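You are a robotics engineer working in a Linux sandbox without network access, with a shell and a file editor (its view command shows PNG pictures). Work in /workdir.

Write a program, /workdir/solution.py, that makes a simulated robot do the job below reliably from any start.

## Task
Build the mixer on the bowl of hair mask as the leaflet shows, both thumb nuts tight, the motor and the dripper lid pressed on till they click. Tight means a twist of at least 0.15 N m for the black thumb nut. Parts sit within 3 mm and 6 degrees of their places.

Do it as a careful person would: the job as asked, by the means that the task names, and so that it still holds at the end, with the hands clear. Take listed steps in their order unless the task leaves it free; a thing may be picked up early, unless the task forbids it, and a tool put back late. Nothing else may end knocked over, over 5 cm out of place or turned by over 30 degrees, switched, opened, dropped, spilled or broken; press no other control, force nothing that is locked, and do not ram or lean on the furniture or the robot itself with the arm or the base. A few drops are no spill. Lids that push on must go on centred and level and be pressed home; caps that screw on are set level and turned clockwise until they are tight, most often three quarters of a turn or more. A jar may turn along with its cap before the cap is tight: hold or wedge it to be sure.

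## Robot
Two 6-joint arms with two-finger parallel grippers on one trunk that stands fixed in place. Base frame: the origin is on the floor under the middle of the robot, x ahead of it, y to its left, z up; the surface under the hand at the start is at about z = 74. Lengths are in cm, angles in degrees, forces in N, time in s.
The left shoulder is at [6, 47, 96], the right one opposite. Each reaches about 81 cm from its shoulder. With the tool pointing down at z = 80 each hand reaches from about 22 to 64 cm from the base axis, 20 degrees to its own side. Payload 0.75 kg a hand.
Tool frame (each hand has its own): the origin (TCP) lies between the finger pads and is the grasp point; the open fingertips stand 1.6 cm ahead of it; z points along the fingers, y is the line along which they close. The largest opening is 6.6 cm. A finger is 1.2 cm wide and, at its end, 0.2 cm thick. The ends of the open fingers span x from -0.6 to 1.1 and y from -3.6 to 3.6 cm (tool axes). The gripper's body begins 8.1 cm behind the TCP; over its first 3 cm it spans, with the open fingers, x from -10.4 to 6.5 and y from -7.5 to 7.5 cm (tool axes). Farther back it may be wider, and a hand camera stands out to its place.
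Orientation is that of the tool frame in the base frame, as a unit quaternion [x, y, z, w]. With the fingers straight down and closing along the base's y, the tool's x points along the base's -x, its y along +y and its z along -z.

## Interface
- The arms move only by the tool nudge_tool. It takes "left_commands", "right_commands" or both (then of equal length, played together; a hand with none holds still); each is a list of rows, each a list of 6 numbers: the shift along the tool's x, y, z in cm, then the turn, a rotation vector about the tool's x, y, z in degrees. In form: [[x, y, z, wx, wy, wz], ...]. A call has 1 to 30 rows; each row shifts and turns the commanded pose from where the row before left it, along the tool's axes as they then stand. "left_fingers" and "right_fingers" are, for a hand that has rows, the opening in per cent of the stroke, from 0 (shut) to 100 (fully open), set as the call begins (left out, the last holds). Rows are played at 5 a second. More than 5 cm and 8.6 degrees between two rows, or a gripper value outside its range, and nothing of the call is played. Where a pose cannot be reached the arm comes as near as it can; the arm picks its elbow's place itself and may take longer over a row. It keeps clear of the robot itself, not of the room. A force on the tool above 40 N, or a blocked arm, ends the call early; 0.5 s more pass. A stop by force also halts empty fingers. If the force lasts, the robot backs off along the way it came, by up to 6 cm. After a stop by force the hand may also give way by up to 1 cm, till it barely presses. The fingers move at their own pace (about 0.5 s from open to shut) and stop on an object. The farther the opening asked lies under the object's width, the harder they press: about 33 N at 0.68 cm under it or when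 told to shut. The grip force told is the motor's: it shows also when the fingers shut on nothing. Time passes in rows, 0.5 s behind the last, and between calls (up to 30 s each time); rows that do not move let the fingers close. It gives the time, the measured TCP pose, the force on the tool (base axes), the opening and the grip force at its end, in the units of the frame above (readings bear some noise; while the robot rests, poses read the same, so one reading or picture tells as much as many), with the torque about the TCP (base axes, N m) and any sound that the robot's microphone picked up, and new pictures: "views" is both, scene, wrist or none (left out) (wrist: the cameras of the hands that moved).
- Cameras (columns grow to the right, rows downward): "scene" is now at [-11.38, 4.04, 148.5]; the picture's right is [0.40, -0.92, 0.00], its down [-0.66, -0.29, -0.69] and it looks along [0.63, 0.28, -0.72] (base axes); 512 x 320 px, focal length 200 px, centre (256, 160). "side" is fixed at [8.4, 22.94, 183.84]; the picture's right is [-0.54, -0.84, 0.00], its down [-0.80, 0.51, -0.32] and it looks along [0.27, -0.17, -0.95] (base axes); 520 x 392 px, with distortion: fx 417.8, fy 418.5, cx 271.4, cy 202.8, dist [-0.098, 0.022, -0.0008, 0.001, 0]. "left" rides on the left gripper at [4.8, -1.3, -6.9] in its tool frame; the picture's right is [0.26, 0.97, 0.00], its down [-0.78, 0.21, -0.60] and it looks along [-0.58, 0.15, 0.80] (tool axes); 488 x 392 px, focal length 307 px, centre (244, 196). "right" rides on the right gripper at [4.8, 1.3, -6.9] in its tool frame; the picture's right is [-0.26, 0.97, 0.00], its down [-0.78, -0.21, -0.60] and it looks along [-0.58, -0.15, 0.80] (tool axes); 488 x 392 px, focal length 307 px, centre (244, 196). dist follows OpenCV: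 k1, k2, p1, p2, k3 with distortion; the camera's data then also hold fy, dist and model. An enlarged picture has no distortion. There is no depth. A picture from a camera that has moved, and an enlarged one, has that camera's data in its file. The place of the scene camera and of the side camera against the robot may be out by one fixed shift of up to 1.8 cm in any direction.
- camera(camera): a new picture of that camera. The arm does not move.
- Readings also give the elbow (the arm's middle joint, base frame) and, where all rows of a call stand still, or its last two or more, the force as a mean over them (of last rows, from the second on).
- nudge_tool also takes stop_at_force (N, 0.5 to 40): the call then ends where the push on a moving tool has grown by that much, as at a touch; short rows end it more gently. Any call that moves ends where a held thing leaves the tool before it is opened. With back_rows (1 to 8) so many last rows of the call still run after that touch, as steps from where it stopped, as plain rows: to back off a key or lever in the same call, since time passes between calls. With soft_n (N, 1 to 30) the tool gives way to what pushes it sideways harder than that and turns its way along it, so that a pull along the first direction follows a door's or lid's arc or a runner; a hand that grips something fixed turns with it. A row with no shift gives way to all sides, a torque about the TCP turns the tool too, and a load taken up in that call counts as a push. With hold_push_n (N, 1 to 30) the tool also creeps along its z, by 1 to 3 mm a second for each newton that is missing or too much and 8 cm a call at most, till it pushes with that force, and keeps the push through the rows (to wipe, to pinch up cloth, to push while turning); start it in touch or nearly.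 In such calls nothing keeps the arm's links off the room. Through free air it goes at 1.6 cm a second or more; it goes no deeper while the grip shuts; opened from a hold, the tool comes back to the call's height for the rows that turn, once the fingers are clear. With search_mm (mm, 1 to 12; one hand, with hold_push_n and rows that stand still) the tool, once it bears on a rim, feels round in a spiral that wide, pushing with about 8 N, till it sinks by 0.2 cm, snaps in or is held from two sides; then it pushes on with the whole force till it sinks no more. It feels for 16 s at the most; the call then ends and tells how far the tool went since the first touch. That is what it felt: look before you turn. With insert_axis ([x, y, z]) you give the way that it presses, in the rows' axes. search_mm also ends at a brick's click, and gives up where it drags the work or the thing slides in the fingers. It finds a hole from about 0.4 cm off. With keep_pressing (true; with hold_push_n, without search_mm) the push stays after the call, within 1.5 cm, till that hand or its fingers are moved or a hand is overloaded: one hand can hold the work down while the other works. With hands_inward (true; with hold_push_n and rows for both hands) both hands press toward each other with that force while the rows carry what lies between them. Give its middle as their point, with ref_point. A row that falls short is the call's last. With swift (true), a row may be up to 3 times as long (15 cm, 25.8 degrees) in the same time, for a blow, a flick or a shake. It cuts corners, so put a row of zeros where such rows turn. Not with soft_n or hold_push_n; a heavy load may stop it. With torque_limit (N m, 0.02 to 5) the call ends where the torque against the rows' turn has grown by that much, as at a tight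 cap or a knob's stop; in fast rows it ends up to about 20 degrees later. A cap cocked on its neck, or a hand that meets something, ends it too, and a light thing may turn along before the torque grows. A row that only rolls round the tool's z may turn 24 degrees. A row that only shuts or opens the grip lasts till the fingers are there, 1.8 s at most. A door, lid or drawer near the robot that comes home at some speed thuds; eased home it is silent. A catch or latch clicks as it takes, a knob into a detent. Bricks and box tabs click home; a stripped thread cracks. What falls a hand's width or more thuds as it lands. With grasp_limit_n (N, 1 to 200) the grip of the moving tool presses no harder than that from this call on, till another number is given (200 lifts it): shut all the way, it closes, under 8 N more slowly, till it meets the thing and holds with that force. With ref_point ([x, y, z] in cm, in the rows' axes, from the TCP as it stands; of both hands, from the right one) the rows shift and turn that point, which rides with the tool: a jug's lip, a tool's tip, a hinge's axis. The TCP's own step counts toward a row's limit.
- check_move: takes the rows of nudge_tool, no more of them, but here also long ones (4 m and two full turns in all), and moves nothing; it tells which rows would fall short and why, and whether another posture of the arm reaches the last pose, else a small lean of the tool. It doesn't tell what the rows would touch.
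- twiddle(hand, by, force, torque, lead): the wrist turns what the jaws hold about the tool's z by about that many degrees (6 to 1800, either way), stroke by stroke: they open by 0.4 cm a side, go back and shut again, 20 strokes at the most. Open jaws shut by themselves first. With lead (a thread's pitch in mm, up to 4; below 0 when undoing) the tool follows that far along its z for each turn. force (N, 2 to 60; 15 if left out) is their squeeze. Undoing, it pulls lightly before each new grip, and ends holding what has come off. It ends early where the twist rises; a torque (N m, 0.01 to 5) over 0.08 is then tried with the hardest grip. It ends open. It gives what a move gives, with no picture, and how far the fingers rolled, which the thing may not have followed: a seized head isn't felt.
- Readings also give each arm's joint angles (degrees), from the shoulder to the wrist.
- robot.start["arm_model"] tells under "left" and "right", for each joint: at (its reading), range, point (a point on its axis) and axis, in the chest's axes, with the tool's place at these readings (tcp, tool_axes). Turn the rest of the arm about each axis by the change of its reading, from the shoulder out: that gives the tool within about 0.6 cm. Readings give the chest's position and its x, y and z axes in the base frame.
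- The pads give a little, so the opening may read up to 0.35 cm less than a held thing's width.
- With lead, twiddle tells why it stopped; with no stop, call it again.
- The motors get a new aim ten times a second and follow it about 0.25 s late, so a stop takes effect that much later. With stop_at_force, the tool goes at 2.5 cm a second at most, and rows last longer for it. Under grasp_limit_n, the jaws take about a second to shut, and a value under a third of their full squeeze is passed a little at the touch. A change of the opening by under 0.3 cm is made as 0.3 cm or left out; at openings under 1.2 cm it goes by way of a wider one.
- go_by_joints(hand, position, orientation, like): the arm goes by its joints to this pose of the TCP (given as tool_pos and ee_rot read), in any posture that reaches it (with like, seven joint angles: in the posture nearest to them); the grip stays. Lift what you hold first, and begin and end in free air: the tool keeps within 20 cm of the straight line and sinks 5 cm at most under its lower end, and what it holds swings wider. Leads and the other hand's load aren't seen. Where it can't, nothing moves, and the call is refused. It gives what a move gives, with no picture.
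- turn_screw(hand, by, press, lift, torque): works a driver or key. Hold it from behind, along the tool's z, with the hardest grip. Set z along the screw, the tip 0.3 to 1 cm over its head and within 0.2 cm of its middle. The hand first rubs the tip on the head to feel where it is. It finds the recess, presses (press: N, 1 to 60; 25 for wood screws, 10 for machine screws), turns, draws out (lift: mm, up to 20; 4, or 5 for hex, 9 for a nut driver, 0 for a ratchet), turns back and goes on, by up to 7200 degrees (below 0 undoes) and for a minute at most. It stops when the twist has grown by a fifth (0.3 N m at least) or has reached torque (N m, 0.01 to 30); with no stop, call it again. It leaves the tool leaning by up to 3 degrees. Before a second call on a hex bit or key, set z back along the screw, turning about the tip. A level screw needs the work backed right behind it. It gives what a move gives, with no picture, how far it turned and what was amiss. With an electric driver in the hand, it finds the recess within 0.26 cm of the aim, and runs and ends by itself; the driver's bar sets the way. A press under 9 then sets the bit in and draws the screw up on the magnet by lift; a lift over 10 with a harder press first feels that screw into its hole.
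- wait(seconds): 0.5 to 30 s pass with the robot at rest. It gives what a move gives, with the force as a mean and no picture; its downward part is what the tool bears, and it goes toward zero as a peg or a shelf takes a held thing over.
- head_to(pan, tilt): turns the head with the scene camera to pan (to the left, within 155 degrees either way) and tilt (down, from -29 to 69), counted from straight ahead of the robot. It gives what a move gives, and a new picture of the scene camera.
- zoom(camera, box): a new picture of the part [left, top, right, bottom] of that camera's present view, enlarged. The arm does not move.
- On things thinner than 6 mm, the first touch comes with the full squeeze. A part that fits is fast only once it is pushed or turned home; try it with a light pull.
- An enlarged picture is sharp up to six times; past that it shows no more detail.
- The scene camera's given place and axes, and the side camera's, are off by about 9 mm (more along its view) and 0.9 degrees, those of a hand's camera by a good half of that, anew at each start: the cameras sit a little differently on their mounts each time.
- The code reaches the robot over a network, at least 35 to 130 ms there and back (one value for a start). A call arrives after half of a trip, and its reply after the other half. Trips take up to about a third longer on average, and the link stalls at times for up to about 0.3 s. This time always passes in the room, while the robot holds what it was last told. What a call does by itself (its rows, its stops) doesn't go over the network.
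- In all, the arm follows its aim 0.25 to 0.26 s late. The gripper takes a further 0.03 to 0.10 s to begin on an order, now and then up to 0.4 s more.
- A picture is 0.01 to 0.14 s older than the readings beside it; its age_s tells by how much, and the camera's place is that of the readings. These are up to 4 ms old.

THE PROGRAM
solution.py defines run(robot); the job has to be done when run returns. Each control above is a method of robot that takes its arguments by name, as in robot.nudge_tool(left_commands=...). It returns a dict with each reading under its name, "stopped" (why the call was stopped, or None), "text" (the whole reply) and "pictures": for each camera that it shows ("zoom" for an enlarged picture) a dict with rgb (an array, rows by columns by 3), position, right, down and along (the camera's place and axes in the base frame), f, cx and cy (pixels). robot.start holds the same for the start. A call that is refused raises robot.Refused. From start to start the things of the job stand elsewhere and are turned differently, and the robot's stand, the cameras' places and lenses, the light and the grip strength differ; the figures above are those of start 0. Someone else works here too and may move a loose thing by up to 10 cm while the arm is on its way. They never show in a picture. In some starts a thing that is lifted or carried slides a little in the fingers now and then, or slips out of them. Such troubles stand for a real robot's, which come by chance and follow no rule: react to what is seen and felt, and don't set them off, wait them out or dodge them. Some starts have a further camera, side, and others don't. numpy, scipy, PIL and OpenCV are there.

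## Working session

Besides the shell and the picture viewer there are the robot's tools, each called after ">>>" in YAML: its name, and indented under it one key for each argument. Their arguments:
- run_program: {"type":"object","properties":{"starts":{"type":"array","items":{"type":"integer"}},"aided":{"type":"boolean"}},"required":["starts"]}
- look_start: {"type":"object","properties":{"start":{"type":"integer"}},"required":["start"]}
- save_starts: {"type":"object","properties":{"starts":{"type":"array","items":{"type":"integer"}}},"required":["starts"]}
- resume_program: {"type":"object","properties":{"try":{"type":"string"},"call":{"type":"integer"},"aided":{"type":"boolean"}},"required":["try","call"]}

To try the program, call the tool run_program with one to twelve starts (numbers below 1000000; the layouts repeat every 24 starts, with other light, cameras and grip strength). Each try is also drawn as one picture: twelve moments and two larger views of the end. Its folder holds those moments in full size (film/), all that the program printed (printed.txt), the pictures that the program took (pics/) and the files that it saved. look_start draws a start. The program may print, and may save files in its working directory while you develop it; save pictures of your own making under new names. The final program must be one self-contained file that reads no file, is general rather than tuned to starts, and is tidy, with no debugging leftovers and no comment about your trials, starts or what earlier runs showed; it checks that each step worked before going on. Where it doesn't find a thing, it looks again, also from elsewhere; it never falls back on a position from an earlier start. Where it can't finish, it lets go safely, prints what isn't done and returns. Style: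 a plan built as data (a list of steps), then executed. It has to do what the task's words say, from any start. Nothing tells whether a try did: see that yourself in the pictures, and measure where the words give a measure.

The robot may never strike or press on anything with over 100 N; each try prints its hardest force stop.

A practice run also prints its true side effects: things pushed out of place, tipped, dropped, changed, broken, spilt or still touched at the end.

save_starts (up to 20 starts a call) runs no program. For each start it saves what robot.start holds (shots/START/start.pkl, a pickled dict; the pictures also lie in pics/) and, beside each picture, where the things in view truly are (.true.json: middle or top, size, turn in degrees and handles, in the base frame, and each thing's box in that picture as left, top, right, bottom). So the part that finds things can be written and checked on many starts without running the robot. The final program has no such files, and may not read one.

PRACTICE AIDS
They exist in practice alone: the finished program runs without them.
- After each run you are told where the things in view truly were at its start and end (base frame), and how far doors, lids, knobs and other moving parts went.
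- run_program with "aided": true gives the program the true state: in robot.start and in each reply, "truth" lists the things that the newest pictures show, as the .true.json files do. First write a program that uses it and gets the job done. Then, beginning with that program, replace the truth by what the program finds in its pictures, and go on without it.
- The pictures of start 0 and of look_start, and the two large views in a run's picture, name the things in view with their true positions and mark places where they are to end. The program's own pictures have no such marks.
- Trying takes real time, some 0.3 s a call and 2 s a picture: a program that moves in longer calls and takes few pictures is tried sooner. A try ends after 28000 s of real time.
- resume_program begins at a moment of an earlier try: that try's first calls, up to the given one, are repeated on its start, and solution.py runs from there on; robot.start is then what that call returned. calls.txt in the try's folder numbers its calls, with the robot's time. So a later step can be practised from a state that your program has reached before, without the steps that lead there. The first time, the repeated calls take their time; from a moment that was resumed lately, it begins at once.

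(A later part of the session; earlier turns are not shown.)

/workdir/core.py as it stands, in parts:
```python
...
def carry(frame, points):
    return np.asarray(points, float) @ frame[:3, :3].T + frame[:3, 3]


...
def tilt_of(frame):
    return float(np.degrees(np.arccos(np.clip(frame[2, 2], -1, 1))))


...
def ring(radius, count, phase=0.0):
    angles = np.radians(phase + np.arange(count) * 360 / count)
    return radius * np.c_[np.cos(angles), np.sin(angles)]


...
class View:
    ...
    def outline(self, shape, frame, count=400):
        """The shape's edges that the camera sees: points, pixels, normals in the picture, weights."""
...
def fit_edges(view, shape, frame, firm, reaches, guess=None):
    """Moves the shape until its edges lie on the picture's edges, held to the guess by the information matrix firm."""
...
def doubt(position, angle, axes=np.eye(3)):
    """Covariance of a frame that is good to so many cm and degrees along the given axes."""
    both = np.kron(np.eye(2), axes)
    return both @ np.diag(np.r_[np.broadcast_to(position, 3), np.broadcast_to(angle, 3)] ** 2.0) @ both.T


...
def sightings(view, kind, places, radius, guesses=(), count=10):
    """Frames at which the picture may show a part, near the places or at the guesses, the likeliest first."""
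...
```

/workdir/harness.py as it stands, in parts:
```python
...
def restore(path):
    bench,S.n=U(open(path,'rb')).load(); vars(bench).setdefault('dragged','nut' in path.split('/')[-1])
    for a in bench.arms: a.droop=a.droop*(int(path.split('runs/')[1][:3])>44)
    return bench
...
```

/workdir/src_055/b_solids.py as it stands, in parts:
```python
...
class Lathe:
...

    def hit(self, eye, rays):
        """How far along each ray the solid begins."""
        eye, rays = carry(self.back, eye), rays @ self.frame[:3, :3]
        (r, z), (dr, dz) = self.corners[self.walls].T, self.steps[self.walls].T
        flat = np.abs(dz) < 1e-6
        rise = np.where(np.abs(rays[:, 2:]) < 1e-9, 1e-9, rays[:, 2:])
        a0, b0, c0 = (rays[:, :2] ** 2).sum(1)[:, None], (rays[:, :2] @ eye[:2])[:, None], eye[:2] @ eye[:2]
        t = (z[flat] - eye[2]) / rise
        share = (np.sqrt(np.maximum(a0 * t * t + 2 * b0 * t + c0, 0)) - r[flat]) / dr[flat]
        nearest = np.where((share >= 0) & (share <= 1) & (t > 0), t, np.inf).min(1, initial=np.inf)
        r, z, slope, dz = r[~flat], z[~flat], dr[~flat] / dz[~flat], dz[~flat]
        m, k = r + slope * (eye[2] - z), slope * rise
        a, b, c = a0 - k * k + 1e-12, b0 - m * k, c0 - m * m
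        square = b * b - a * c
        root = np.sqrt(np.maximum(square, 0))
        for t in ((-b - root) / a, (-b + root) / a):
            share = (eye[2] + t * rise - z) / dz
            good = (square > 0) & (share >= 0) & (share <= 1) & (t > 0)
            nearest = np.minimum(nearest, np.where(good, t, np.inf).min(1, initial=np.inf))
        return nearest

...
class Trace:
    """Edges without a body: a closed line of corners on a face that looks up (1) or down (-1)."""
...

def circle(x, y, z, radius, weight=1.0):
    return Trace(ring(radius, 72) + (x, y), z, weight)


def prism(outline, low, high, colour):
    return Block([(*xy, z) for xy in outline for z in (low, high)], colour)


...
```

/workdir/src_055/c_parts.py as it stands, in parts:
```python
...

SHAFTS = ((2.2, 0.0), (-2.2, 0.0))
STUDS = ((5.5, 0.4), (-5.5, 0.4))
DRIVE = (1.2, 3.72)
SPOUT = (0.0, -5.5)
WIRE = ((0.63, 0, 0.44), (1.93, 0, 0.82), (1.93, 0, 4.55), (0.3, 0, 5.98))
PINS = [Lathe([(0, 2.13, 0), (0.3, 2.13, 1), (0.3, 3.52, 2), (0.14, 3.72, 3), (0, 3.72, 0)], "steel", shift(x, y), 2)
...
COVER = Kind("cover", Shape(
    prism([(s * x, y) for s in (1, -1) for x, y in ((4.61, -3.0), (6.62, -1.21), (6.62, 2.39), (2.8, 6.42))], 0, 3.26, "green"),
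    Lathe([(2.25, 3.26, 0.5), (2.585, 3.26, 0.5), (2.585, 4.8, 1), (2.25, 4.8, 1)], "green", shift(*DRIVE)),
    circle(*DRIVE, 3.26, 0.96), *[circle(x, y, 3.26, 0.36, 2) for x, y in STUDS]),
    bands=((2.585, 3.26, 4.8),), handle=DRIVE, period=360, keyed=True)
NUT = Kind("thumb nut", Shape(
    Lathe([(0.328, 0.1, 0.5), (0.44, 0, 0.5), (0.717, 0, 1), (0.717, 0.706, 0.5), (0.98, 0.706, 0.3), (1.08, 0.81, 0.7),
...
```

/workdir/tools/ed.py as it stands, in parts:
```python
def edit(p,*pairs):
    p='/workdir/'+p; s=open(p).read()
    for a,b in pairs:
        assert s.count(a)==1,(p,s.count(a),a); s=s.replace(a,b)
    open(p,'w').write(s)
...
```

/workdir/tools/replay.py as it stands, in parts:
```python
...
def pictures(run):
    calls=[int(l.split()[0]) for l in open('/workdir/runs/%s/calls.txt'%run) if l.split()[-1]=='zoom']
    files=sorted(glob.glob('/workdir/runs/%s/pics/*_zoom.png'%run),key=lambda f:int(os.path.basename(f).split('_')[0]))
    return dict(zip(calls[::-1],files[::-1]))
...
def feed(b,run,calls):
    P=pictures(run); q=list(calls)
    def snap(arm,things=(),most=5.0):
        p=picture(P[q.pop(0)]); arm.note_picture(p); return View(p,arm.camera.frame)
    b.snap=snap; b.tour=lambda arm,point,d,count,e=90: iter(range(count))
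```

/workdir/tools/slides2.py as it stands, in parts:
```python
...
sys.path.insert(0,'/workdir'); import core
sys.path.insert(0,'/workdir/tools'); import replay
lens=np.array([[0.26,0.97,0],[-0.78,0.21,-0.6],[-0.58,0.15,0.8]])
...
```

```bash
cd /workdir && python3 - <<'E'
import sys; sys.path.insert(0,'/workdir/tools')
from ed import *
edit('src/b_solids.py',
('''    def hit(self, eye, rays):
        height, closing = self.planes @ np.r_[eye, 1], rays @ self.planes[:, :3].T
        t = -height / np.where(np.abs(closing) < 1e-9, 1e-9, closing)
        enter, leave = np.where(closing < 0, t, 0).max(1), np.where(closing >= 0, t, np.inf).min(1)
        return np.where((enter > 0) & (enter < leave), enter, np.inf)

    def distance(self, points):
        return (points @ self.planes[:, :3].T + self.planes[:, 3]).max(1)
''','''    def span(self, eye, rays):
        height, closing = self.planes @ np.r_[eye, 1], rays @ self.planes[:, :3].T
        t = -height / np.where(np.abs(closing) < 1e-9, 1e-9, closing)
        return np.where(closing < 0, t, 0).max(1), np.where(closing >= 0, t, np.inf).min(1)

    def hit(self, eye, rays):
        enter, leave = self.span(eye, rays)
        return np.where((enter > 0) & (enter < leave), enter, np.inf)

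    def distance(self, points):
        return (points @ self.planes[:, :3].T + self.planes[:, 3]).max(1)


class Hollow(Block):
    """A block less a cavity that opens through one of its faces."""

    def __init__(self, block, cavity):
        super().__init__(block.hull, block.colour)
        self.cavity = cavity

    def hit(self, eye, rays):
        begin, (enter, leave) = super().hit(eye, rays), self.cavity.span(eye, rays)
        return np.where((enter < begin) & (begin < leave), leave, begin)

    def distance(self, points):
        return np.maximum(super().distance(points), -self.cavity.distance(points))
'''),
('''def circle(x, y, z, radius, weight=1.0):
    return Trace(ring(radius, 72) + (x, y), z, weight)
''','''def circle(x, y, z, radius, weight=1.0, facing=1):
    return Trace(ring(radius, 72) + (x, y), z, weight, facing)
'''))
edit('src/c_parts.py',
('''SHAFTS = (''','''def mirrored(half):
    return np.vstack([half, np.multiply(half[::-1], (-1, 1))])


SHAFTS = ('''),
('''WIRE = (''','''HOUSING = mirrored([(4.61, -3.0), (6.62, -1.21), (6.62, 2.39), (2.8, 6.42)])
CHAMBER = mirrored([(4.53, -2.8), (6.42, -1.12), (6.42, 2.31), (2.71, 6.22)])
WIRE = ('''),
('''    prism([(s * x, y) for s in (1, -1) for x, y in ((4.61, -3.0), (6.62, -1.21), (6.62, 2.39), (2.8, 6.42))], 0, 3.26, "green"),
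''','''    Hollow(prism(HOUSING, 0, 3.26, "green"), prism(CHAMBER, -5, 2.9, None)),
'''),
('''    circle(*DRIVE, 3.26, 0.96), *[circle(x, y, 3.26, 0.36, 2) for x, y in STUDS]),
    bands=((2.585, 3.26, 4.8),), handle=DRIVE, period=360, keyed=True)
''','''    Trace(CHAMBER, 0, 1.0, -1), Trace(CHAMBER, 2.9, 0.3, -1),
    *[circle(*xy, z, radius, weight, facing) for z, facing in ((3.26, 1), (2.9, -1))
      for xy, radius, weight in ((DRIVE, 0.96, 1), (STUDS[0], 0.36, 2), (STUDS[1], 0.36, 2))]),
    bands=((2.585, 3.26, 4.8),), handle=DRIVE, period=360, keyed=True, rests=(0, 180))
'''))
E
python3 tools/build.py; cat > /tmp/t8.py <<'E'
import sys; sys.path.insert(0,'/workdir/tools')
from replay import *
run='055_start108'
b=restore('/workdir/runs/%s/ck/blue gear.pkl'%run)
P=pictures(run); ims=[]
for c in (470,471,473):
    feed(b,run,[c]); v=b.snap(b.left); v.screens=[b.left.body]
    r=sightings(v,COVER,[np.array([65.7,34,76])],2.0)
    for s in r[:4]: print(c,carry(s.frame,COVER.shape.centre),'tilt %.0f'%tilt_of(s.frame),'%.3f'%s.score)
    f=fit_edges(v,COVER.shape,r[0].frame,np.linalg.inv(doubt(1,10)),(6,4,2)); print(f.score)
    im=cv2.resize(v.rgb,None,fx=2,fy=2,interpolation=cv2.INTER_CUBIC); im=(255*(im/255.)**0.6).astype(np.uint8)
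    for p in v.outline(COVER.shape,f.frame,400)[1]: cv2.circle(im,(int((p[0]*2+.5)*8),int((p[1]*2+.5)*8)),8,(255,0,255),-1,cv2.LINE_AA,3)
    ims.append(im)
cv2.imwrite('/workdir/v/a.png',np.hstack(ims[1:])[...,::-1])
E
python3 /tmp/t8.py
```

```text
470 [65.81 34.43 76.41] tilt 173 0.644
470 [65.93 34.38 77.31] tilt 14 0.356
470 [67.16 32.24 75.23] tilt 14 0.205
470 [66.07 32.97 78.52] tilt 157 0.173
0.7223954456194306
471 [65.8  34.44 76.43] tilt 173 0.552
471 [66.07 34.44 77.45] tilt 9 0.368
471 [66.63 32.02 76.14] tilt 9 0.185
471 [66.4  31.64 77.51] tilt 163 0.124
0.58957566602204
473 [65.76 34.38 76.39] tilt 173 0.578
473 [65.82 33.98 77.22] tilt 2 0.321
473 [66.8  31.2  77.15] tilt 7 0.177
473 [66.76 32.5  79.15] tilt 165 0.109
0.6264353535281634
```

View /workdir/v/a.png

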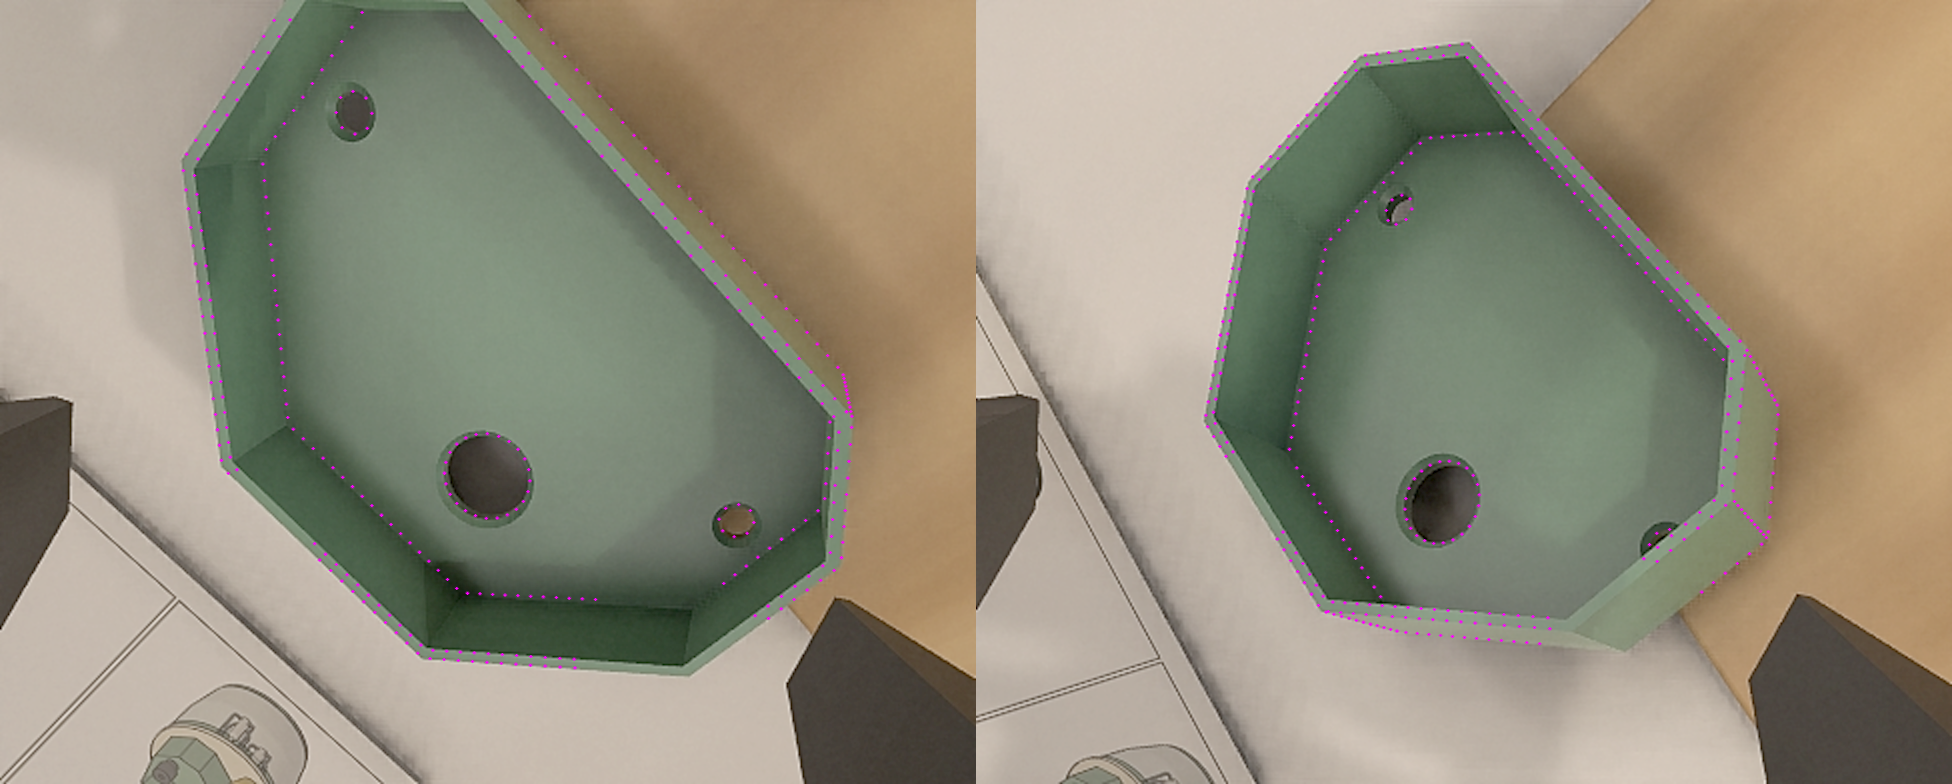

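```bash
cd /workdir && wc -l src/*.py && cat src/a_base.py src/b_solids.py src/c_parts.py
```

```text
   134 src/a_base.py
   218 src/b_solids.py
   174 src/c_parts.py
   218 src/d_view.py
   149 src/e_belief.py
   269 src/f_arm.py
   135 src/g_grips.py
   108 src/h_spot.py
   270 src/h_table.py
   242 src/h_takestock.py
   202 src/i_ways.py
   195 src/j_hands.py
   313 src/k_fit.py
   290 src/m_job.py
  2917 total
"""Builds the mixer on the bowl of hair mask.

Every part has a simple solid model. Its edges are fitted to the pictures, and one Kalman filter joins these
measurements with the errors of the arms and the cameras. The job is the list PLAN at the end of this file:
each step checks its own outcome, and after a mishap the hands get clear, look again and take the step anew.
"""

from collections import Counter
from contextlib import contextmanager, suppress
from dataclasses import dataclass, field
from functools import cache
from itertools import product

import cv2
import numpy as np
from scipy.spatial import ConvexHull, cKDTree
from scipy.spatial.transform import Rotation

cv2.setNumThreads(1)


class Mishap(Exception):
    """A step went wrong in a way that another try may mend."""


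class Lost(Mishap):
    """A thing is not where it was thought to be."""

    def __init__(self, thing):
        super().__init__(f"the {thing.kind.name} is not where it was thought to be")
        self.thing = thing


TROUBLES = (Mishap, ValueError, LookupError)   # a picture that shows nothing useful can also upset the arithmetic


# ---------------------------------------------------------------- frames (cm, degrees)

UP = np.array([0.0, 0.0, 1.0])
TABLE_Z = 74.0
BOARD_Z = 74.8


def turn(axis, degrees):
    """Rotation about x, y or z (0, 1, 2) as a 4 x 4 frame; an array of angles gives a stack."""
    angle = np.radians(degrees)
    frame = np.zeros(np.shape(angle) + (4, 4))
    i, j = (axis + 1) % 3, (axis + 2) % 3
    frame[..., axis, axis] = frame[..., 3, 3] = 1
    frame[..., i, i] = frame[..., j, j] = np.cos(angle)
    frame[..., j, i] = np.sin(angle)
    frame[..., i, j] = -np.sin(angle)
    return frame


def shift(x=0.0, y=0.0, z=0.0):
    frame = np.eye(4)
    frame[:3, 3] = x, y, z
    return frame


def make_frame(rotation, position):
    frame = np.eye(4)
    frame[:3, :3], frame[:3, 3] = rotation, position
    return frame


def inverse(frame):
    return np.linalg.inv(frame)


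def carry(frame, points):
    return np.asarray(points, float) @ frame[:3, :3].T + frame[:3, 3]


def unit(vectors):
    return vectors / np.maximum(np.linalg.norm(vectors, axis=-1, keepdims=True), 1e-12)


def length(vector):
    return float(np.linalg.norm(vector))


def cross(a, b):
    return a[..., [1, 2, 0]] * b[..., [2, 0, 1]] - a[..., [2, 0, 1]] * b[..., [1, 2, 0]]


def rotation_of(vector):
    return cv2.Rodrigues(np.radians(np.asarray(vector, float)))[0]


def vector_of(rotation):
    return Rotation.from_matrix(rotation).as_rotvec(degrees=True)


def turn_between(a, b):
    """The shortest rotation vector that takes direction a to direction b."""
    axis = cross(unit(a), unit(b))
    return unit(axis) * np.degrees(np.arctan2(length(axis), unit(a) @ unit(b)))


def nudged(frame, step, pivot=None):
    """The frame shifted by step[:3] and turned by step[3:] about a pivot, all in outer axes."""
    pivot = frame[:3, 3] if pivot is None else pivot
    rotation = rotation_of(step[3:])
    return make_frame(rotation @ frame[:3, :3], rotation @ (frame[:3, 3] - pivot) + pivot + step[:3])


def difference(frame, other, point=(0, 0, 0)):
    """Shift of a body point and turn that lead from other to frame."""
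    return np.r_[carry(frame, point) - carry(other, point), vector_of(frame[:3, :3] @ other[:3, :3].T)]


def tilt_of(frame):
    return float(np.degrees(np.arccos(np.clip(frame[2, 2], -1, 1))))


def yaw_of(frame):
    return float(np.degrees(np.arctan2(frame[1, 0] - frame[0, 1], frame[0, 0] + frame[1, 1])))


def wrap(degrees, period=360.0):
    return (degrees + period / 2) % period - period / 2


def cheapest(costs):
    return np.unravel_index(np.argmin(costs), np.shape(costs))


def ring(radius, count, phase=0.0):
    angles = np.radians(phase + np.arange(count) * 360 / count)
    return radius * np.c_[np.cos(angles), np.sin(angles)]


# ---------------------------------------------------------------- solids


def strokes(starts, ends, spacing):
    """Points and directions along straight edges."""
    span = np.linalg.norm(ends - starts, axis=1)
    counts = np.maximum(np.round(span / spacing).astype(int), 1)
    index = np.repeat(np.arange(len(starts)), counts)
    share = (np.arange(len(index)) - np.repeat(np.cumsum(counts) - counts, counts) + 0.5) / counts[index]
    return starts[index] + share[:, None] * (ends - starts)[index], unit(ends - starts)[index], index


class Lathe:
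    """A turned solid. The profile runs anticlockwise through (radius, height, weight of that edge)."""

    def __init__(self, profile, colour, frame=None, outline=1.0):
        profile = np.array(profile, float)
        self.corners, self.weights = profile[:, :2], profile[:, 2]
        self.steps = np.roll(self.corners, -1, 0) - self.corners
        self.walls = (self.corners[:, 0] + np.roll(self.corners[:, 0], -1)) > 1e-6
        self.colour, self.outline = colour, outline
        self.frame = np.eye(4) if frame is None else frame
        self.back = inverse(self.frame)
        self.hull = carry(self.frame, [(*xy, z) for r, z in self.corners for xy in ring(r, 16)])

    def edges(self, eye, spacing):
        eye = carry(self.back, eye)
        found = []
        for (radius, z), weight in zip(self.corners, self.weights):
            if weight > 0:
                xy = ring(1.0, max(int(2 * np.pi * radius / spacing), 12), 7.0)
                flat = np.zeros(len(xy))
                found.append((np.c_[radius * xy, flat + z], np.c_[-xy[:, 1], xy[:, 0], flat], flat + weight))
        sides = (self.steps[:, 1] > 0.5 * spacing) & self.walls & (self.outline > 0)
        start, step = self.corners[sides], self.steps[sides]
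        cosine = (start[:, 0] + step[:, 0] / step[:, 1] * (eye[2] - start[:, 1])) / max(length(eye[:2]), 1e-6)
        seen = np.abs(cosine) < 0.97
        if seen.any():
            start, end = np.tile(start[seen], (2, 1)), np.tile((start + step)[seen], (2, 1))
            angle = np.arctan2(eye[1], eye[0]) + np.r_[np.arccos(cosine[seen]), -np.arccos(cosine[seen])]
            way = np.c_[np.cos(angle), np.sin(angle)]
            points, along, _ = strokes(np.c_[way * start[:, :1], start[:, 1]], np.c_[way * end[:, :1], end[:, 1]], spacing)
            found.append((points, along, np.full(len(points), self.outline)))
        return [(carry(self.frame, p), d @ self.frame[:3, :3].T, w) for p, d, w in found]

    def hit(self, eye, rays):
        """How far along each ray the solid begins."""
        eye, rays = carry(self.back, eye), rays @ self.frame[:3, :3]
        (r, z), (dr, dz) = self.corners[self.walls].T, self.steps[self.walls].T
        flat = np.abs(dz) < 1e-6
        rise = np.where(np.abs(rays[:, 2:]) < 1e-9, 1e-9, rays[:, 2:])
        a0, b0, c0 = (rays[:, :2] ** 2).sum(1)[:, None], (rays[:, :2] @ eye[:2])[:, None], eye[:2] @ eye[:2]
        t = (z[flat] - eye[2]) / rise
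        share = (np.sqrt(np.maximum(a0 * t * t + 2 * b0 * t + c0, 0)) - r[flat]) / dr[flat]
        nearest = np.where((share >= 0) & (share <= 1) & (t > 0), t, np.inf).min(1, initial=np.inf)
        r, z, slope, dz = r[~flat], z[~flat], dr[~flat] / dz[~flat], dz[~flat]
        m, k = r + slope * (eye[2] - z), slope * rise
        a, b, c = a0 - k * k + 1e-12, b0 - m * k, c0 - m * m
        square = b * b - a * c
        root = np.sqrt(np.maximum(square, 0))
        for t in ((-b - root) / a, (-b + root) / a):
            share = (eye[2] + t * rise - z) / dz
            good = (square > 0) & (share >= 0) & (share <= 1) & (t > 0)
            nearest = np.minimum(nearest, np.where(good, t, np.inf).min(1, initial=np.inf))
        return nearest

    def distance(self, points):
        points = carry(self.back, points)
        r = np.hypot(points[:, :1], points[:, 1:2]) - self.corners[self.walls, 0]
        z = points[:, 2:] - self.corners[self.walls, 1]
        dr, dz = self.steps[self.walls].T
        share = np.clip((r * dr + z * dz) / (dr * dr + dz * dz), 0, 1)
        gap = np.sqrt(((r - share * dr) ** 2 + (z - share * dz) ** 2).min(1))
        crossings = ((z >= 0) != (z >= dz)) & (r < z * dr / np.where(dz == 0, 1, dz))
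        return np.where(crossings.sum(1) % 2 == 1, -gap, gap)


class Block:
    """A convex solid round the given corners."""

    def __init__(self, corners, colour, weight=1.0):
        self.hull, self.colour = np.array(corners, float), colour
        hull = ConvexHull(self.hull)
        self.planes = hull.equations[np.unique(hull.equations.round(4), axis=0, return_index=True)[1]]
        ends = [(np.delete(face, k), i, j) for i, face in enumerate(hull.simplices)
                for k, j in enumerate(hull.neighbors[i]) if i < j and hull.equations[i, :3] @ hull.equations[j, :3] < 0.999]
        self.ends = self.hull[np.array([e[0] for e in ends])]
        self.faces = hull.equations[np.array([e[1:] for e in ends])]
        self.weight = weight

    def edges(self, eye, spacing):
        facing = (self.faces @ np.r_[eye, 1] > 0).sum(1)
        if self.weight == 0 or not facing.any():
            return []
        points, along, index = strokes(self.ends[facing > 0, 0], self.ends[facing > 0, 1], spacing)
        sharp = 1 - (self.faces[:, 0, :3] * self.faces[:, 1, :3]).sum(1)
        return [(points, along, self.weight * np.where(facing == 1, 1, np.minimum(sharp, 1))[facing > 0][index])]

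    def span(self, eye, rays):
        height, closing = self.planes @ np.r_[eye, 1], rays @ self.planes[:, :3].T
        t = -height / np.where(np.abs(closing) < 1e-9, 1e-9, closing)
        return np.where(closing < 0, t, 0).max(1), np.where(closing >= 0, t, np.inf).min(1)

    def hit(self, eye, rays):
        enter, leave = self.span(eye, rays)
        return np.where((enter > 0) & (enter < leave), enter, np.inf)

    def distance(self, points):
        return (points @ self.planes[:, :3].T + self.planes[:, 3]).max(1)


class Hollow(Block):
    """A block less a cavity that opens through one of its faces."""

    def __init__(self, block, cavity):
        super().__init__(block.hull, block.colour)
        self.cavity = cavity

    def hit(self, eye, rays):
        begin, (enter, leave) = super().hit(eye, rays), self.cavity.span(eye, rays)
        return np.where((enter < begin) & (begin < leave), leave, begin)

    def distance(self, points):
        return np.maximum(super().distance(points), -self.cavity.distance(points))


class Trace:
    """Edges without a body: a closed line of corners on a face that looks up (1) or down (-1)."""

    colour = None

    def __init__(self, outline, z, weight=1.0, facing=1):
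        self.hull, self.weight, self.facing = np.c_[outline, np.full(len(outline), z)], weight, facing

    def edges(self, eye, spacing):
        if (eye[2] - self.hull[0, 2]) * self.facing < 0:
            return []
        starts, ends = self.hull, np.roll(self.hull, -1, 0)
        points, along, _ = strokes(starts, ends, spacing)
        stride = max(int(len(points) * spacing / np.linalg.norm(ends - starts, axis=1).sum()), 1)
        stride -= 1 - stride % 2
        return [(points[::stride], along[::stride], np.full(len(points[::stride]), self.weight))]


class Bore(Trace):
    """A round hole in a level face; rims are (radius, depth, weight), from the face down."""

    def __init__(self, x, y, z, rims):
        super().__init__(ring(rims[0][0], 8) + (x, y), z)
        self.middle, self.rims = np.array([x, y, z]), rims

    def edges(self, eye, spacing):
        eye, found = eye - self.middle, []
        for k, (radius, depth, weight) in enumerate(self.rims if eye[2] > 0 else ()):
            xy = ring(1.0, max(int(2 * np.pi * radius / spacing), 12), 7.0)
            points = np.c_[radius * xy, np.full(len(xy), -depth)]
            keep = np.ones(len(xy), bool)
            for wide, level, _ in self.rims[:k]:
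                passing = points + (eye - points) * (depth - level) / (eye[2] + depth)
                keep &= np.linalg.norm(passing[:, :2], axis=1) < wide
            points = points + (eye - points) * depth / (eye[2] + depth) + self.middle
            found.append((points[keep], np.c_[-xy[:, 1], xy[:, 0], 0 * xy[:, 0]][keep], np.full(keep.sum(), weight)))
        return found


def circle(x, y, z, radius, weight=1.0, facing=1):
    return Trace(ring(radius, 72) + (x, y), z, weight, facing)


def prism(outline, low, high, colour):
    return Block([(*xy, z) for xy in outline for z in (low, high)], colour)


def box(x, y, z, colour=None, weight=1.0):
    return Block([(a, b, c) for a in x for b in y for c in z], colour, weight)


def rod(start, end, radius, colour, outline=1.0):
    way = np.subtract(end, start)
    frame = make_frame(rotation_of(turn_between(UP, way)), start)
    return Lathe([(0, 0, 0), (radius, 0, 0), (radius, length(way), 0), (0, length(way), 0)], colour, frame, outline)


class Shape:
    """Solids and traces that make up one rigid thing. Glass solids hide nothing."""

    def __init__(self, *pieces):
        self.pieces = pieces
        self.solids = [p for p in pieces if not isinstance(p, Trace)]
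        self.opaque = [p for p in self.solids if p.colour != "glass"]
        self.hull = np.vstack([p.hull for p in pieces])
        self.centre = (self.hull.min(0) + self.hull.max(0)) / 2
        self.half = np.ptp(self.hull, axis=0) / 2
        self.radius = float(np.linalg.norm(self.hull - self.centre, axis=1).max())

    def edges(self, eye, spacing):
        found = [e for piece in self.pieces for e in piece.edges(eye, spacing)]
        return [np.concatenate(column) for column in zip(*found)]

    def hit(self, eye, rays):
        return np.array([solid.hit(eye, rays) for solid in self.opaque])

    def distance(self, points):
        return np.min([solid.distance(points) for solid in self.solids], axis=0)


def depth_along(bodies, eye, rays):
    """How far each ray runs before it meets one of the (shape, frame) bodies."""
    depth = np.full(len(rays), np.inf)
    for shape, frame in bodies:
        centre = carry(frame, shape.centre) - eye
        near = centre @ centre - np.maximum(rays @ centre, 0) ** 2 < shape.radius ** 2
        if near.any():
            found = shape.hit(carry(inverse(frame), eye), rays[near] @ frame[:3, :3]).min(0, initial=np.inf)
            depth[near] = np.minimum(depth[near], found)
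    return depth


# ---------------------------------------------------------------- the parts and the hand


@dataclass(eq=False)
class Kind:
    """A sort of part. Its z axis points up once it is fitted."""

    name: str
    shape: Shape
    bands: tuple = ()        # (radius, low, high) of the round stretches that the fingers may take, the best first
    handle: tuple = (0, 0)   # where the axis of those stretches lies
    period: float = 0.0      # the turn after which it looks the same; 0 for a plain turned part
    keyed: bool = False      # it has to be fitted at a given turn
    stands: bool = True      # it may be set down upright on the way
    heft: float = 0.0        # how much it matters to hold it near its middle
    finest: float = 70.0     # pixels to the centimetre, beyond which its facets show
    rests: tuple = (0,)      # the tilts at which it may lie
    face: tuple = ()         # the gap of the fingertips and the height at which they press it home
    lift: float = 3.0        # how far it has to go straight up when it is taken
    slender: bool = False    # it needs a long bite, and its tip in sight while it is fitted


def toothed(count, root, tip, height, colour):
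    tooth = [(root, -0.12, 0), (tip, -0.051, 0), (tip, 0.051, 0), (root, 0.12, 0)]
    outline = np.vstack([carry(turn(2, 360 * k / count), tooth)[:, :2] for k in range(count)])
    wheel = Lathe([(0.3, 0, 1), (tip, 0, 0), (tip, height, 0), (0.3, height, 0)], colour, outline=0)
    return wheel, Trace(outline, height, facing=1), Trace(outline, 0, facing=-1)


def post(x, y, foot, wide, shoulder, slim, top, colour, chamfer=0.1):
    return Lathe([(0, foot, 0), (wide, foot, 0.5), (wide, shoulder, 0.5), (slim, shoulder, 0.5), (slim, top - chamfer, 0.4),
                  (slim - chamfer, top, 1), (0, top, 0)], colour, shift(x, y))


def mirrored(half):
    return np.vstack([half, np.multiply(half[::-1], (-1, 1))])


SHAFTS = ((2.2, 0.0), (-2.2, 0.0))
STUDS = ((5.5, 0.4), (-5.5, 0.4))
DRIVE = (1.2, 3.72)
SPOUT = (0.0, -5.5)
HOUSING = mirrored([(4.61, -3.0), (6.62, -1.21), (6.62, 2.39), (2.8, 6.42)])
CHAMBER = mirrored([(4.53, -2.8), (6.42, -1.12), (6.42, 2.31), (2.71, 6.22)])
WIRE = ((0.63, 0, 0.44), (1.93, 0, 0.82), (1.93, 0, 4.55), (0.3, 0, 5.98))
PINS = [Lathe([(0, 2.13, 0), (0.3, 2.13, 1), (0.3, 3.52, 2), (0.14, 3.72, 3), (0, 3.72, 0)], "steel", shift(x, y), 2)
        for x, y in SHAFTS]

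BOWL = Kind("bowl", Shape(
    Lathe([(0, 0, 0), (6.3, 0, 0.5), (7.8, 8.0, 1), (7.8, 8.6, 1), (7.8, 8.8, 0.2), (7.4, 8.8, 0.2), (6.4, 1.5, 0), (0, 1.5, 0)],
          "glass", outline=0),
    Lathe([(0, 1.5, 0), (6.4, 1.5, 0), (6.54, 2.13, 1), (0, 2.13, 0)], "mask", outline=0), *PINS),
    period=180, keyed=True)
BEATER = Kind("beater", Shape(
    Lathe([(0, 0, 0), (0.63, 0, 1), (0.63, 2.55, 0.5), (0.3, 3.03, 0.3), (0.3, 10.27, 1), (0.17, 10.4, 2), (0, 10.4, 0)],
          "steel"),
    *[rod(carry(turn(2, a), p), carry(turn(2, a), q), 0.095, "steel", 0.5)
      for a in (0, 90, 180, 270) for p, q in zip(WIRE, WIRE[1:])]),
    bands=((0.3, 6.4, 10.3),), period=90, stands=False, heft=0.05, rests=(0, 90, 101))
LID = Kind("lid", Shape(
    Lathe([(0, -1.27, 0), (7.3, -1.27, 0), (7.3, -0.45, 0), (8, -0.45, 0.5), (8, 0, 1), (0, 0, 0)], "cream"),
    *[Bore(x, y, 0, [(0.88, 0, 2), (0.79, 0.1, 2)]) for x, y in SHAFTS], Bore(*SPOUT, 0, [(0.82, 0, 2), (0.73, 0.1, 2)]),
    *[post(x, y, 0, 0.6, 2.83, 0.3, 4.13, "cream") for x, y in STUDS], post(*DRIVE, 0, 0.8, 0.9, 0.4, 3.24, "cream")),
    bands=((0.4, 0.9, 3.14),), handle=DRIVE, period=360, keyed=True)
BUSH = Kind("bush", Shape(
    Lathe([(0.323, 0, 0.5), (0.637, 0, 0.5), (0.757, 0.12, 0.5), (0.757, 0.49, 0.5), (1.1, 0.49, 1), (1.1, 1.4, 1),
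           (0.323, 1.4, 1)], "grey")),
    bands=((1.1, 0.49, 1.4),), rests=(0, 49, 90, 180))
ORANGE = Kind("orange gear", Shape(
    *toothed(28, 2.02, 2.33, 0.7, "orange"),
    Lathe([(0.323, 0.7, 0), (0.9, 0.7, 1), (0.9, 1.6, 2), (0.323, 1.6, 2)], "orange", outline=2)),
    bands=((0.9, 0.7, 1.6), (2.33, 0, 0.7)), period=360 / 28, rests=(0, 24, 148, 180))
BLUE = Kind("blue gear", Shape(
    *toothed(20, 1.42, 1.73, 0.7, "blue"),
    Lathe([(0.423, 0.7, 0), (0.8, 0.7, 0.5), (0.8, 2.6, 1), (0.423, 2.6, 1)], "blue")),
    bands=((0.8, 0.7, 2.6), (1.73, 0, 0.7)), period=360 / 20, rests=(0, 26, 112, 180))
COVER = Kind("cover", Shape(
    Hollow(prism(HOUSING, 0, 3.26, "green"), prism(CHAMBER, -5, 2.9, None)),
    Lathe([(2.25, 3.26, 0.5), (2.585, 3.26, 0.5), (2.585, 4.8, 1), (2.25, 4.8, 1)], "green", shift(*DRIVE)),
    Trace(CHAMBER, 0, 1.0, -1), Trace(CHAMBER, 2.9, 0.3, -1),
    *[circle(*xy, z, radius, weight, facing) for z, facing in ((3.26, 1), (2.9, -1))
      for xy, radius, weight in ((DRIVE, 0.96, 1), (STUDS[0], 0.36, 2), (STUDS[1], 0.36, 2))]),
    bands=((2.585, 3.26, 4.8),), handle=DRIVE, period=360, keyed=True, rests=(0, 180))
NUT = Kind("thumb nut", Shape(
    Lathe([(0.328, 0.1, 0.5), (0.44, 0, 0.5), (0.717, 0, 1), (0.717, 0.706, 0.5), (0.98, 0.706, 0.3), (1.08, 0.81, 0.7),
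           (1.08, 2.0, 1), (0.328, 2.0, 1)], "black")),
    bands=((1.09, 0.81, 2.0), (0.717, 0, 0.7)), finest=50, rests=(0, 90, 180))
MOTOR = Kind("motor", Shape(
    Lathe([(0, 0.8, 0), (1.09, 0.8, 0), (1.09, 0, 0.7), (2.045, 0, 0.5), (2.2, 0.155, 0.7), (2.2, 6.21, 0), (0, 6.21, 0)],
          "cream"),
    Lathe([(0, 6.21, 0), (2.2, 6.21, 1), (2.2, 7.4, 1), (0, 7.4, 0)], "green"),
    Lathe([(0, 7.4, 0), (2.2, 7.4, 0), (2.2, 8.78, 0.3), (1.774, 9.4, 0.5), (0, 9.4, 0)], "cream"),
    Lathe([(0, 9.4, 0), (1.084, 9.4, 1), (1.084, 9.7, 0.7), (0, 9.8, 0)], "green")),
    bands=((2.2, 0.2, 8.75),), heft=0.25, rests=(0, 90, 180), face=(3.2, 9.4))
DRIPPER = Kind("dripper", Shape(
    Lathe([(0.29, 0, 1), (0.545, 0, 0.5), (0.693, 0.15, 0.5), (0.693, 1.2, 0.7), (1.09, 1.2, 1), (1.9, 3.0, 0.5), (1.9, 6.2, 1),
           (1.6, 6.2, 1), (1.6, 3.1, 0), (0.29, 1.3, 0)], "yellow")),
    bands=((1.9, 3.0, 6.2), (0.693, 0.15, 1.2)), stands=False, heft=0.05, rests=(0, 66, 90, 180))
CAP = Kind("dripper lid", Shape(
    Lathe([(0.282, 0, 1), (1.46, 0, 1), (1.55, 0.12, 0), (1.55, 0.5, 0), (2.0, 0.5, 1), (2.0, 1.5, 1), (0.485, 1.5, 1.5),
           (0.282, 1.3, 1.5)], "white")),
    bands=((2.0, 0.5, 1.5),), rests=(0, 24, 180), face=(2.2, 1.5))
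PIN = Kind("drip pin", Shape(
    Lathe([(0, 0, 0), (0.08, 0, 0.5), (0.25, 0.55, 0), (0.25, 5.52, 0), (0, 5.52, 0)], "steel"),
    Lathe([(0, 5.52, 0), (0.75, 5.52, 1), (0.75, 7.04, 0.7), (0.6, 7.2, 0.7), (0, 7.2, 0)], "red")),
    bands=((0.75, 5.52, 7.05), (0.25, 1.2, 5.5)), stands=False, rests=(0, 86), lift=6.5, slender=True)
PLANK = box((-13.5, 13.5), (-15.5, 15.5), (0, 0.8), "wood")
PEG_BOARD = Kind("board with pegs", Shape(
    PLANK, *[rod((x, -11, 0.8), (x, -11, 2.8), 0.28, "wood", 6) for x in (2, 9.5)]),
    period=360, keyed=True)
HOLDER_BOARD = Kind("board with holders", Shape(
    PLANK, box((-10.6, -7.4), (9.4, 12.6), (0.8, 2.2), "wood", 3), box((4.9, 7.1), (9.9, 12.1), (0.8, 6.6), "wood", 3)),
    period=360, keyed=True)
LEAFLET = Kind("leaflet", Shape(
    *[Block([(x, y, z) for y in (-21, 21) for x, z in ((0, 0), (13.5, 26.5), (back, 0))], "white", weight)
      for back, weight in ((0.3, 1), (13.5, 0))]),
    period=90, keyed=True)
BOARDS = (HOLDER_BOARD, PEG_BOARD)
PIN_IN_HOLDER = shift(6, 11, 1.1)
STEADY = (*BOARDS, LEAFLET, BOWL)   # these stand flat on the table
STOCK = (*BOARDS, LEAFLET, BOWL, LID, COVER, MOTOR, DRIPPER, ORANGE, ORANGE, BLUE, PIN, CAP, NUT, NUT, BUSH, BUSH, BEATER, BEATER)

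TIP = 1.64
PAD = np.array([0.3, 0.0, 0.7])
STROKE = 6.6
FINGER = ((TIP, -0.155, 0.837, 0.0, 0.156), (-3.0, -1.83, 1.75, 0.47, 2.21),   # sections: z, then from and to in x and in y
          (-4.4, -2.3, 2.1, 0.6, 3.1), (-8.1, -2.0, 2.6, 0.6, 3.4))
PALM = (((-2.3, 2.7), (-7.5, 7.5), (-10.6, -8.1)), ((2.7, 6.5), (-2.6, 2.6), (-9.6, -6.5)),
        ((-10.4, -2.3), (-2.4, 2.4), (-14.5, -9.0)), ((-3.2, 3.2), (-3.6, 3.6), (-22.0, -10.6)))


def finger_blocks(gap, sections, grown=0.0):
    return [Block([(x, side * (gap / 2 + y), z + grown) for z, x0, x1, y0, y1 in sections
                   for x in (x0 - grown, x1 + grown) for y in (y0, y1 + grown)], "black") for side in (1, -1)]


@cache
def hand_shape(gap):
    """The hand with its fingers at a gap, a little larger than life."""
    return Shape(*finger_blocks(gap, FINGER[:2], 0.04), *finger_blocks(gap, FINGER[1:], 0.1),
                 *[box(*sides, "black") for sides in PALM])


@cache
def fingertips(gap):
    """The front parts of the fingers, with only the edges that are really there."""
    blocks = finger_blocks(gap, FINGER[:2])
    for block in blocks:
        real = block.ends[:, :, 2].max(1) > 0
        block.ends, block.faces = block.ends[real], block.faces[real]
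    return Shape(*blocks)


def fill(low, high, radius):
    """Middles of a row of balls that just fills a stretch."""
    inner = max(high - low - 2 * radius, 0)
    return (low + high) / 2 + np.linspace(-inner / 2, inner / 2, int(np.ceil(inner / (1.5 * radius))) + 1)


@cache
def hand_balls(gap):
    """Rows of x, y, z and radius that fill the hand."""
    balls, z = [], TIP - 0.1
    while z > -8:
        x0, x1, y0, y1 = (np.interp(-z, [-row[0] for row in FINGER], [row[k] for row in FINGER]) for k in range(1, 5))
        radius = (y1 - y0) / 2
        balls += [(x, side * (gap / 2 + y0 + radius), z, radius) for x in fill(x0, x1, radius) for side in (1, -1)]
        z -= 1.6 * radius
    for sides in PALM:
        radius = min(high - low for low, high in sides) / 2
        balls += [(*middle, 1.1 * radius) for middle in product(*[fill(low, high, radius) for low, high in sides])]
    return np.array(balls)
```

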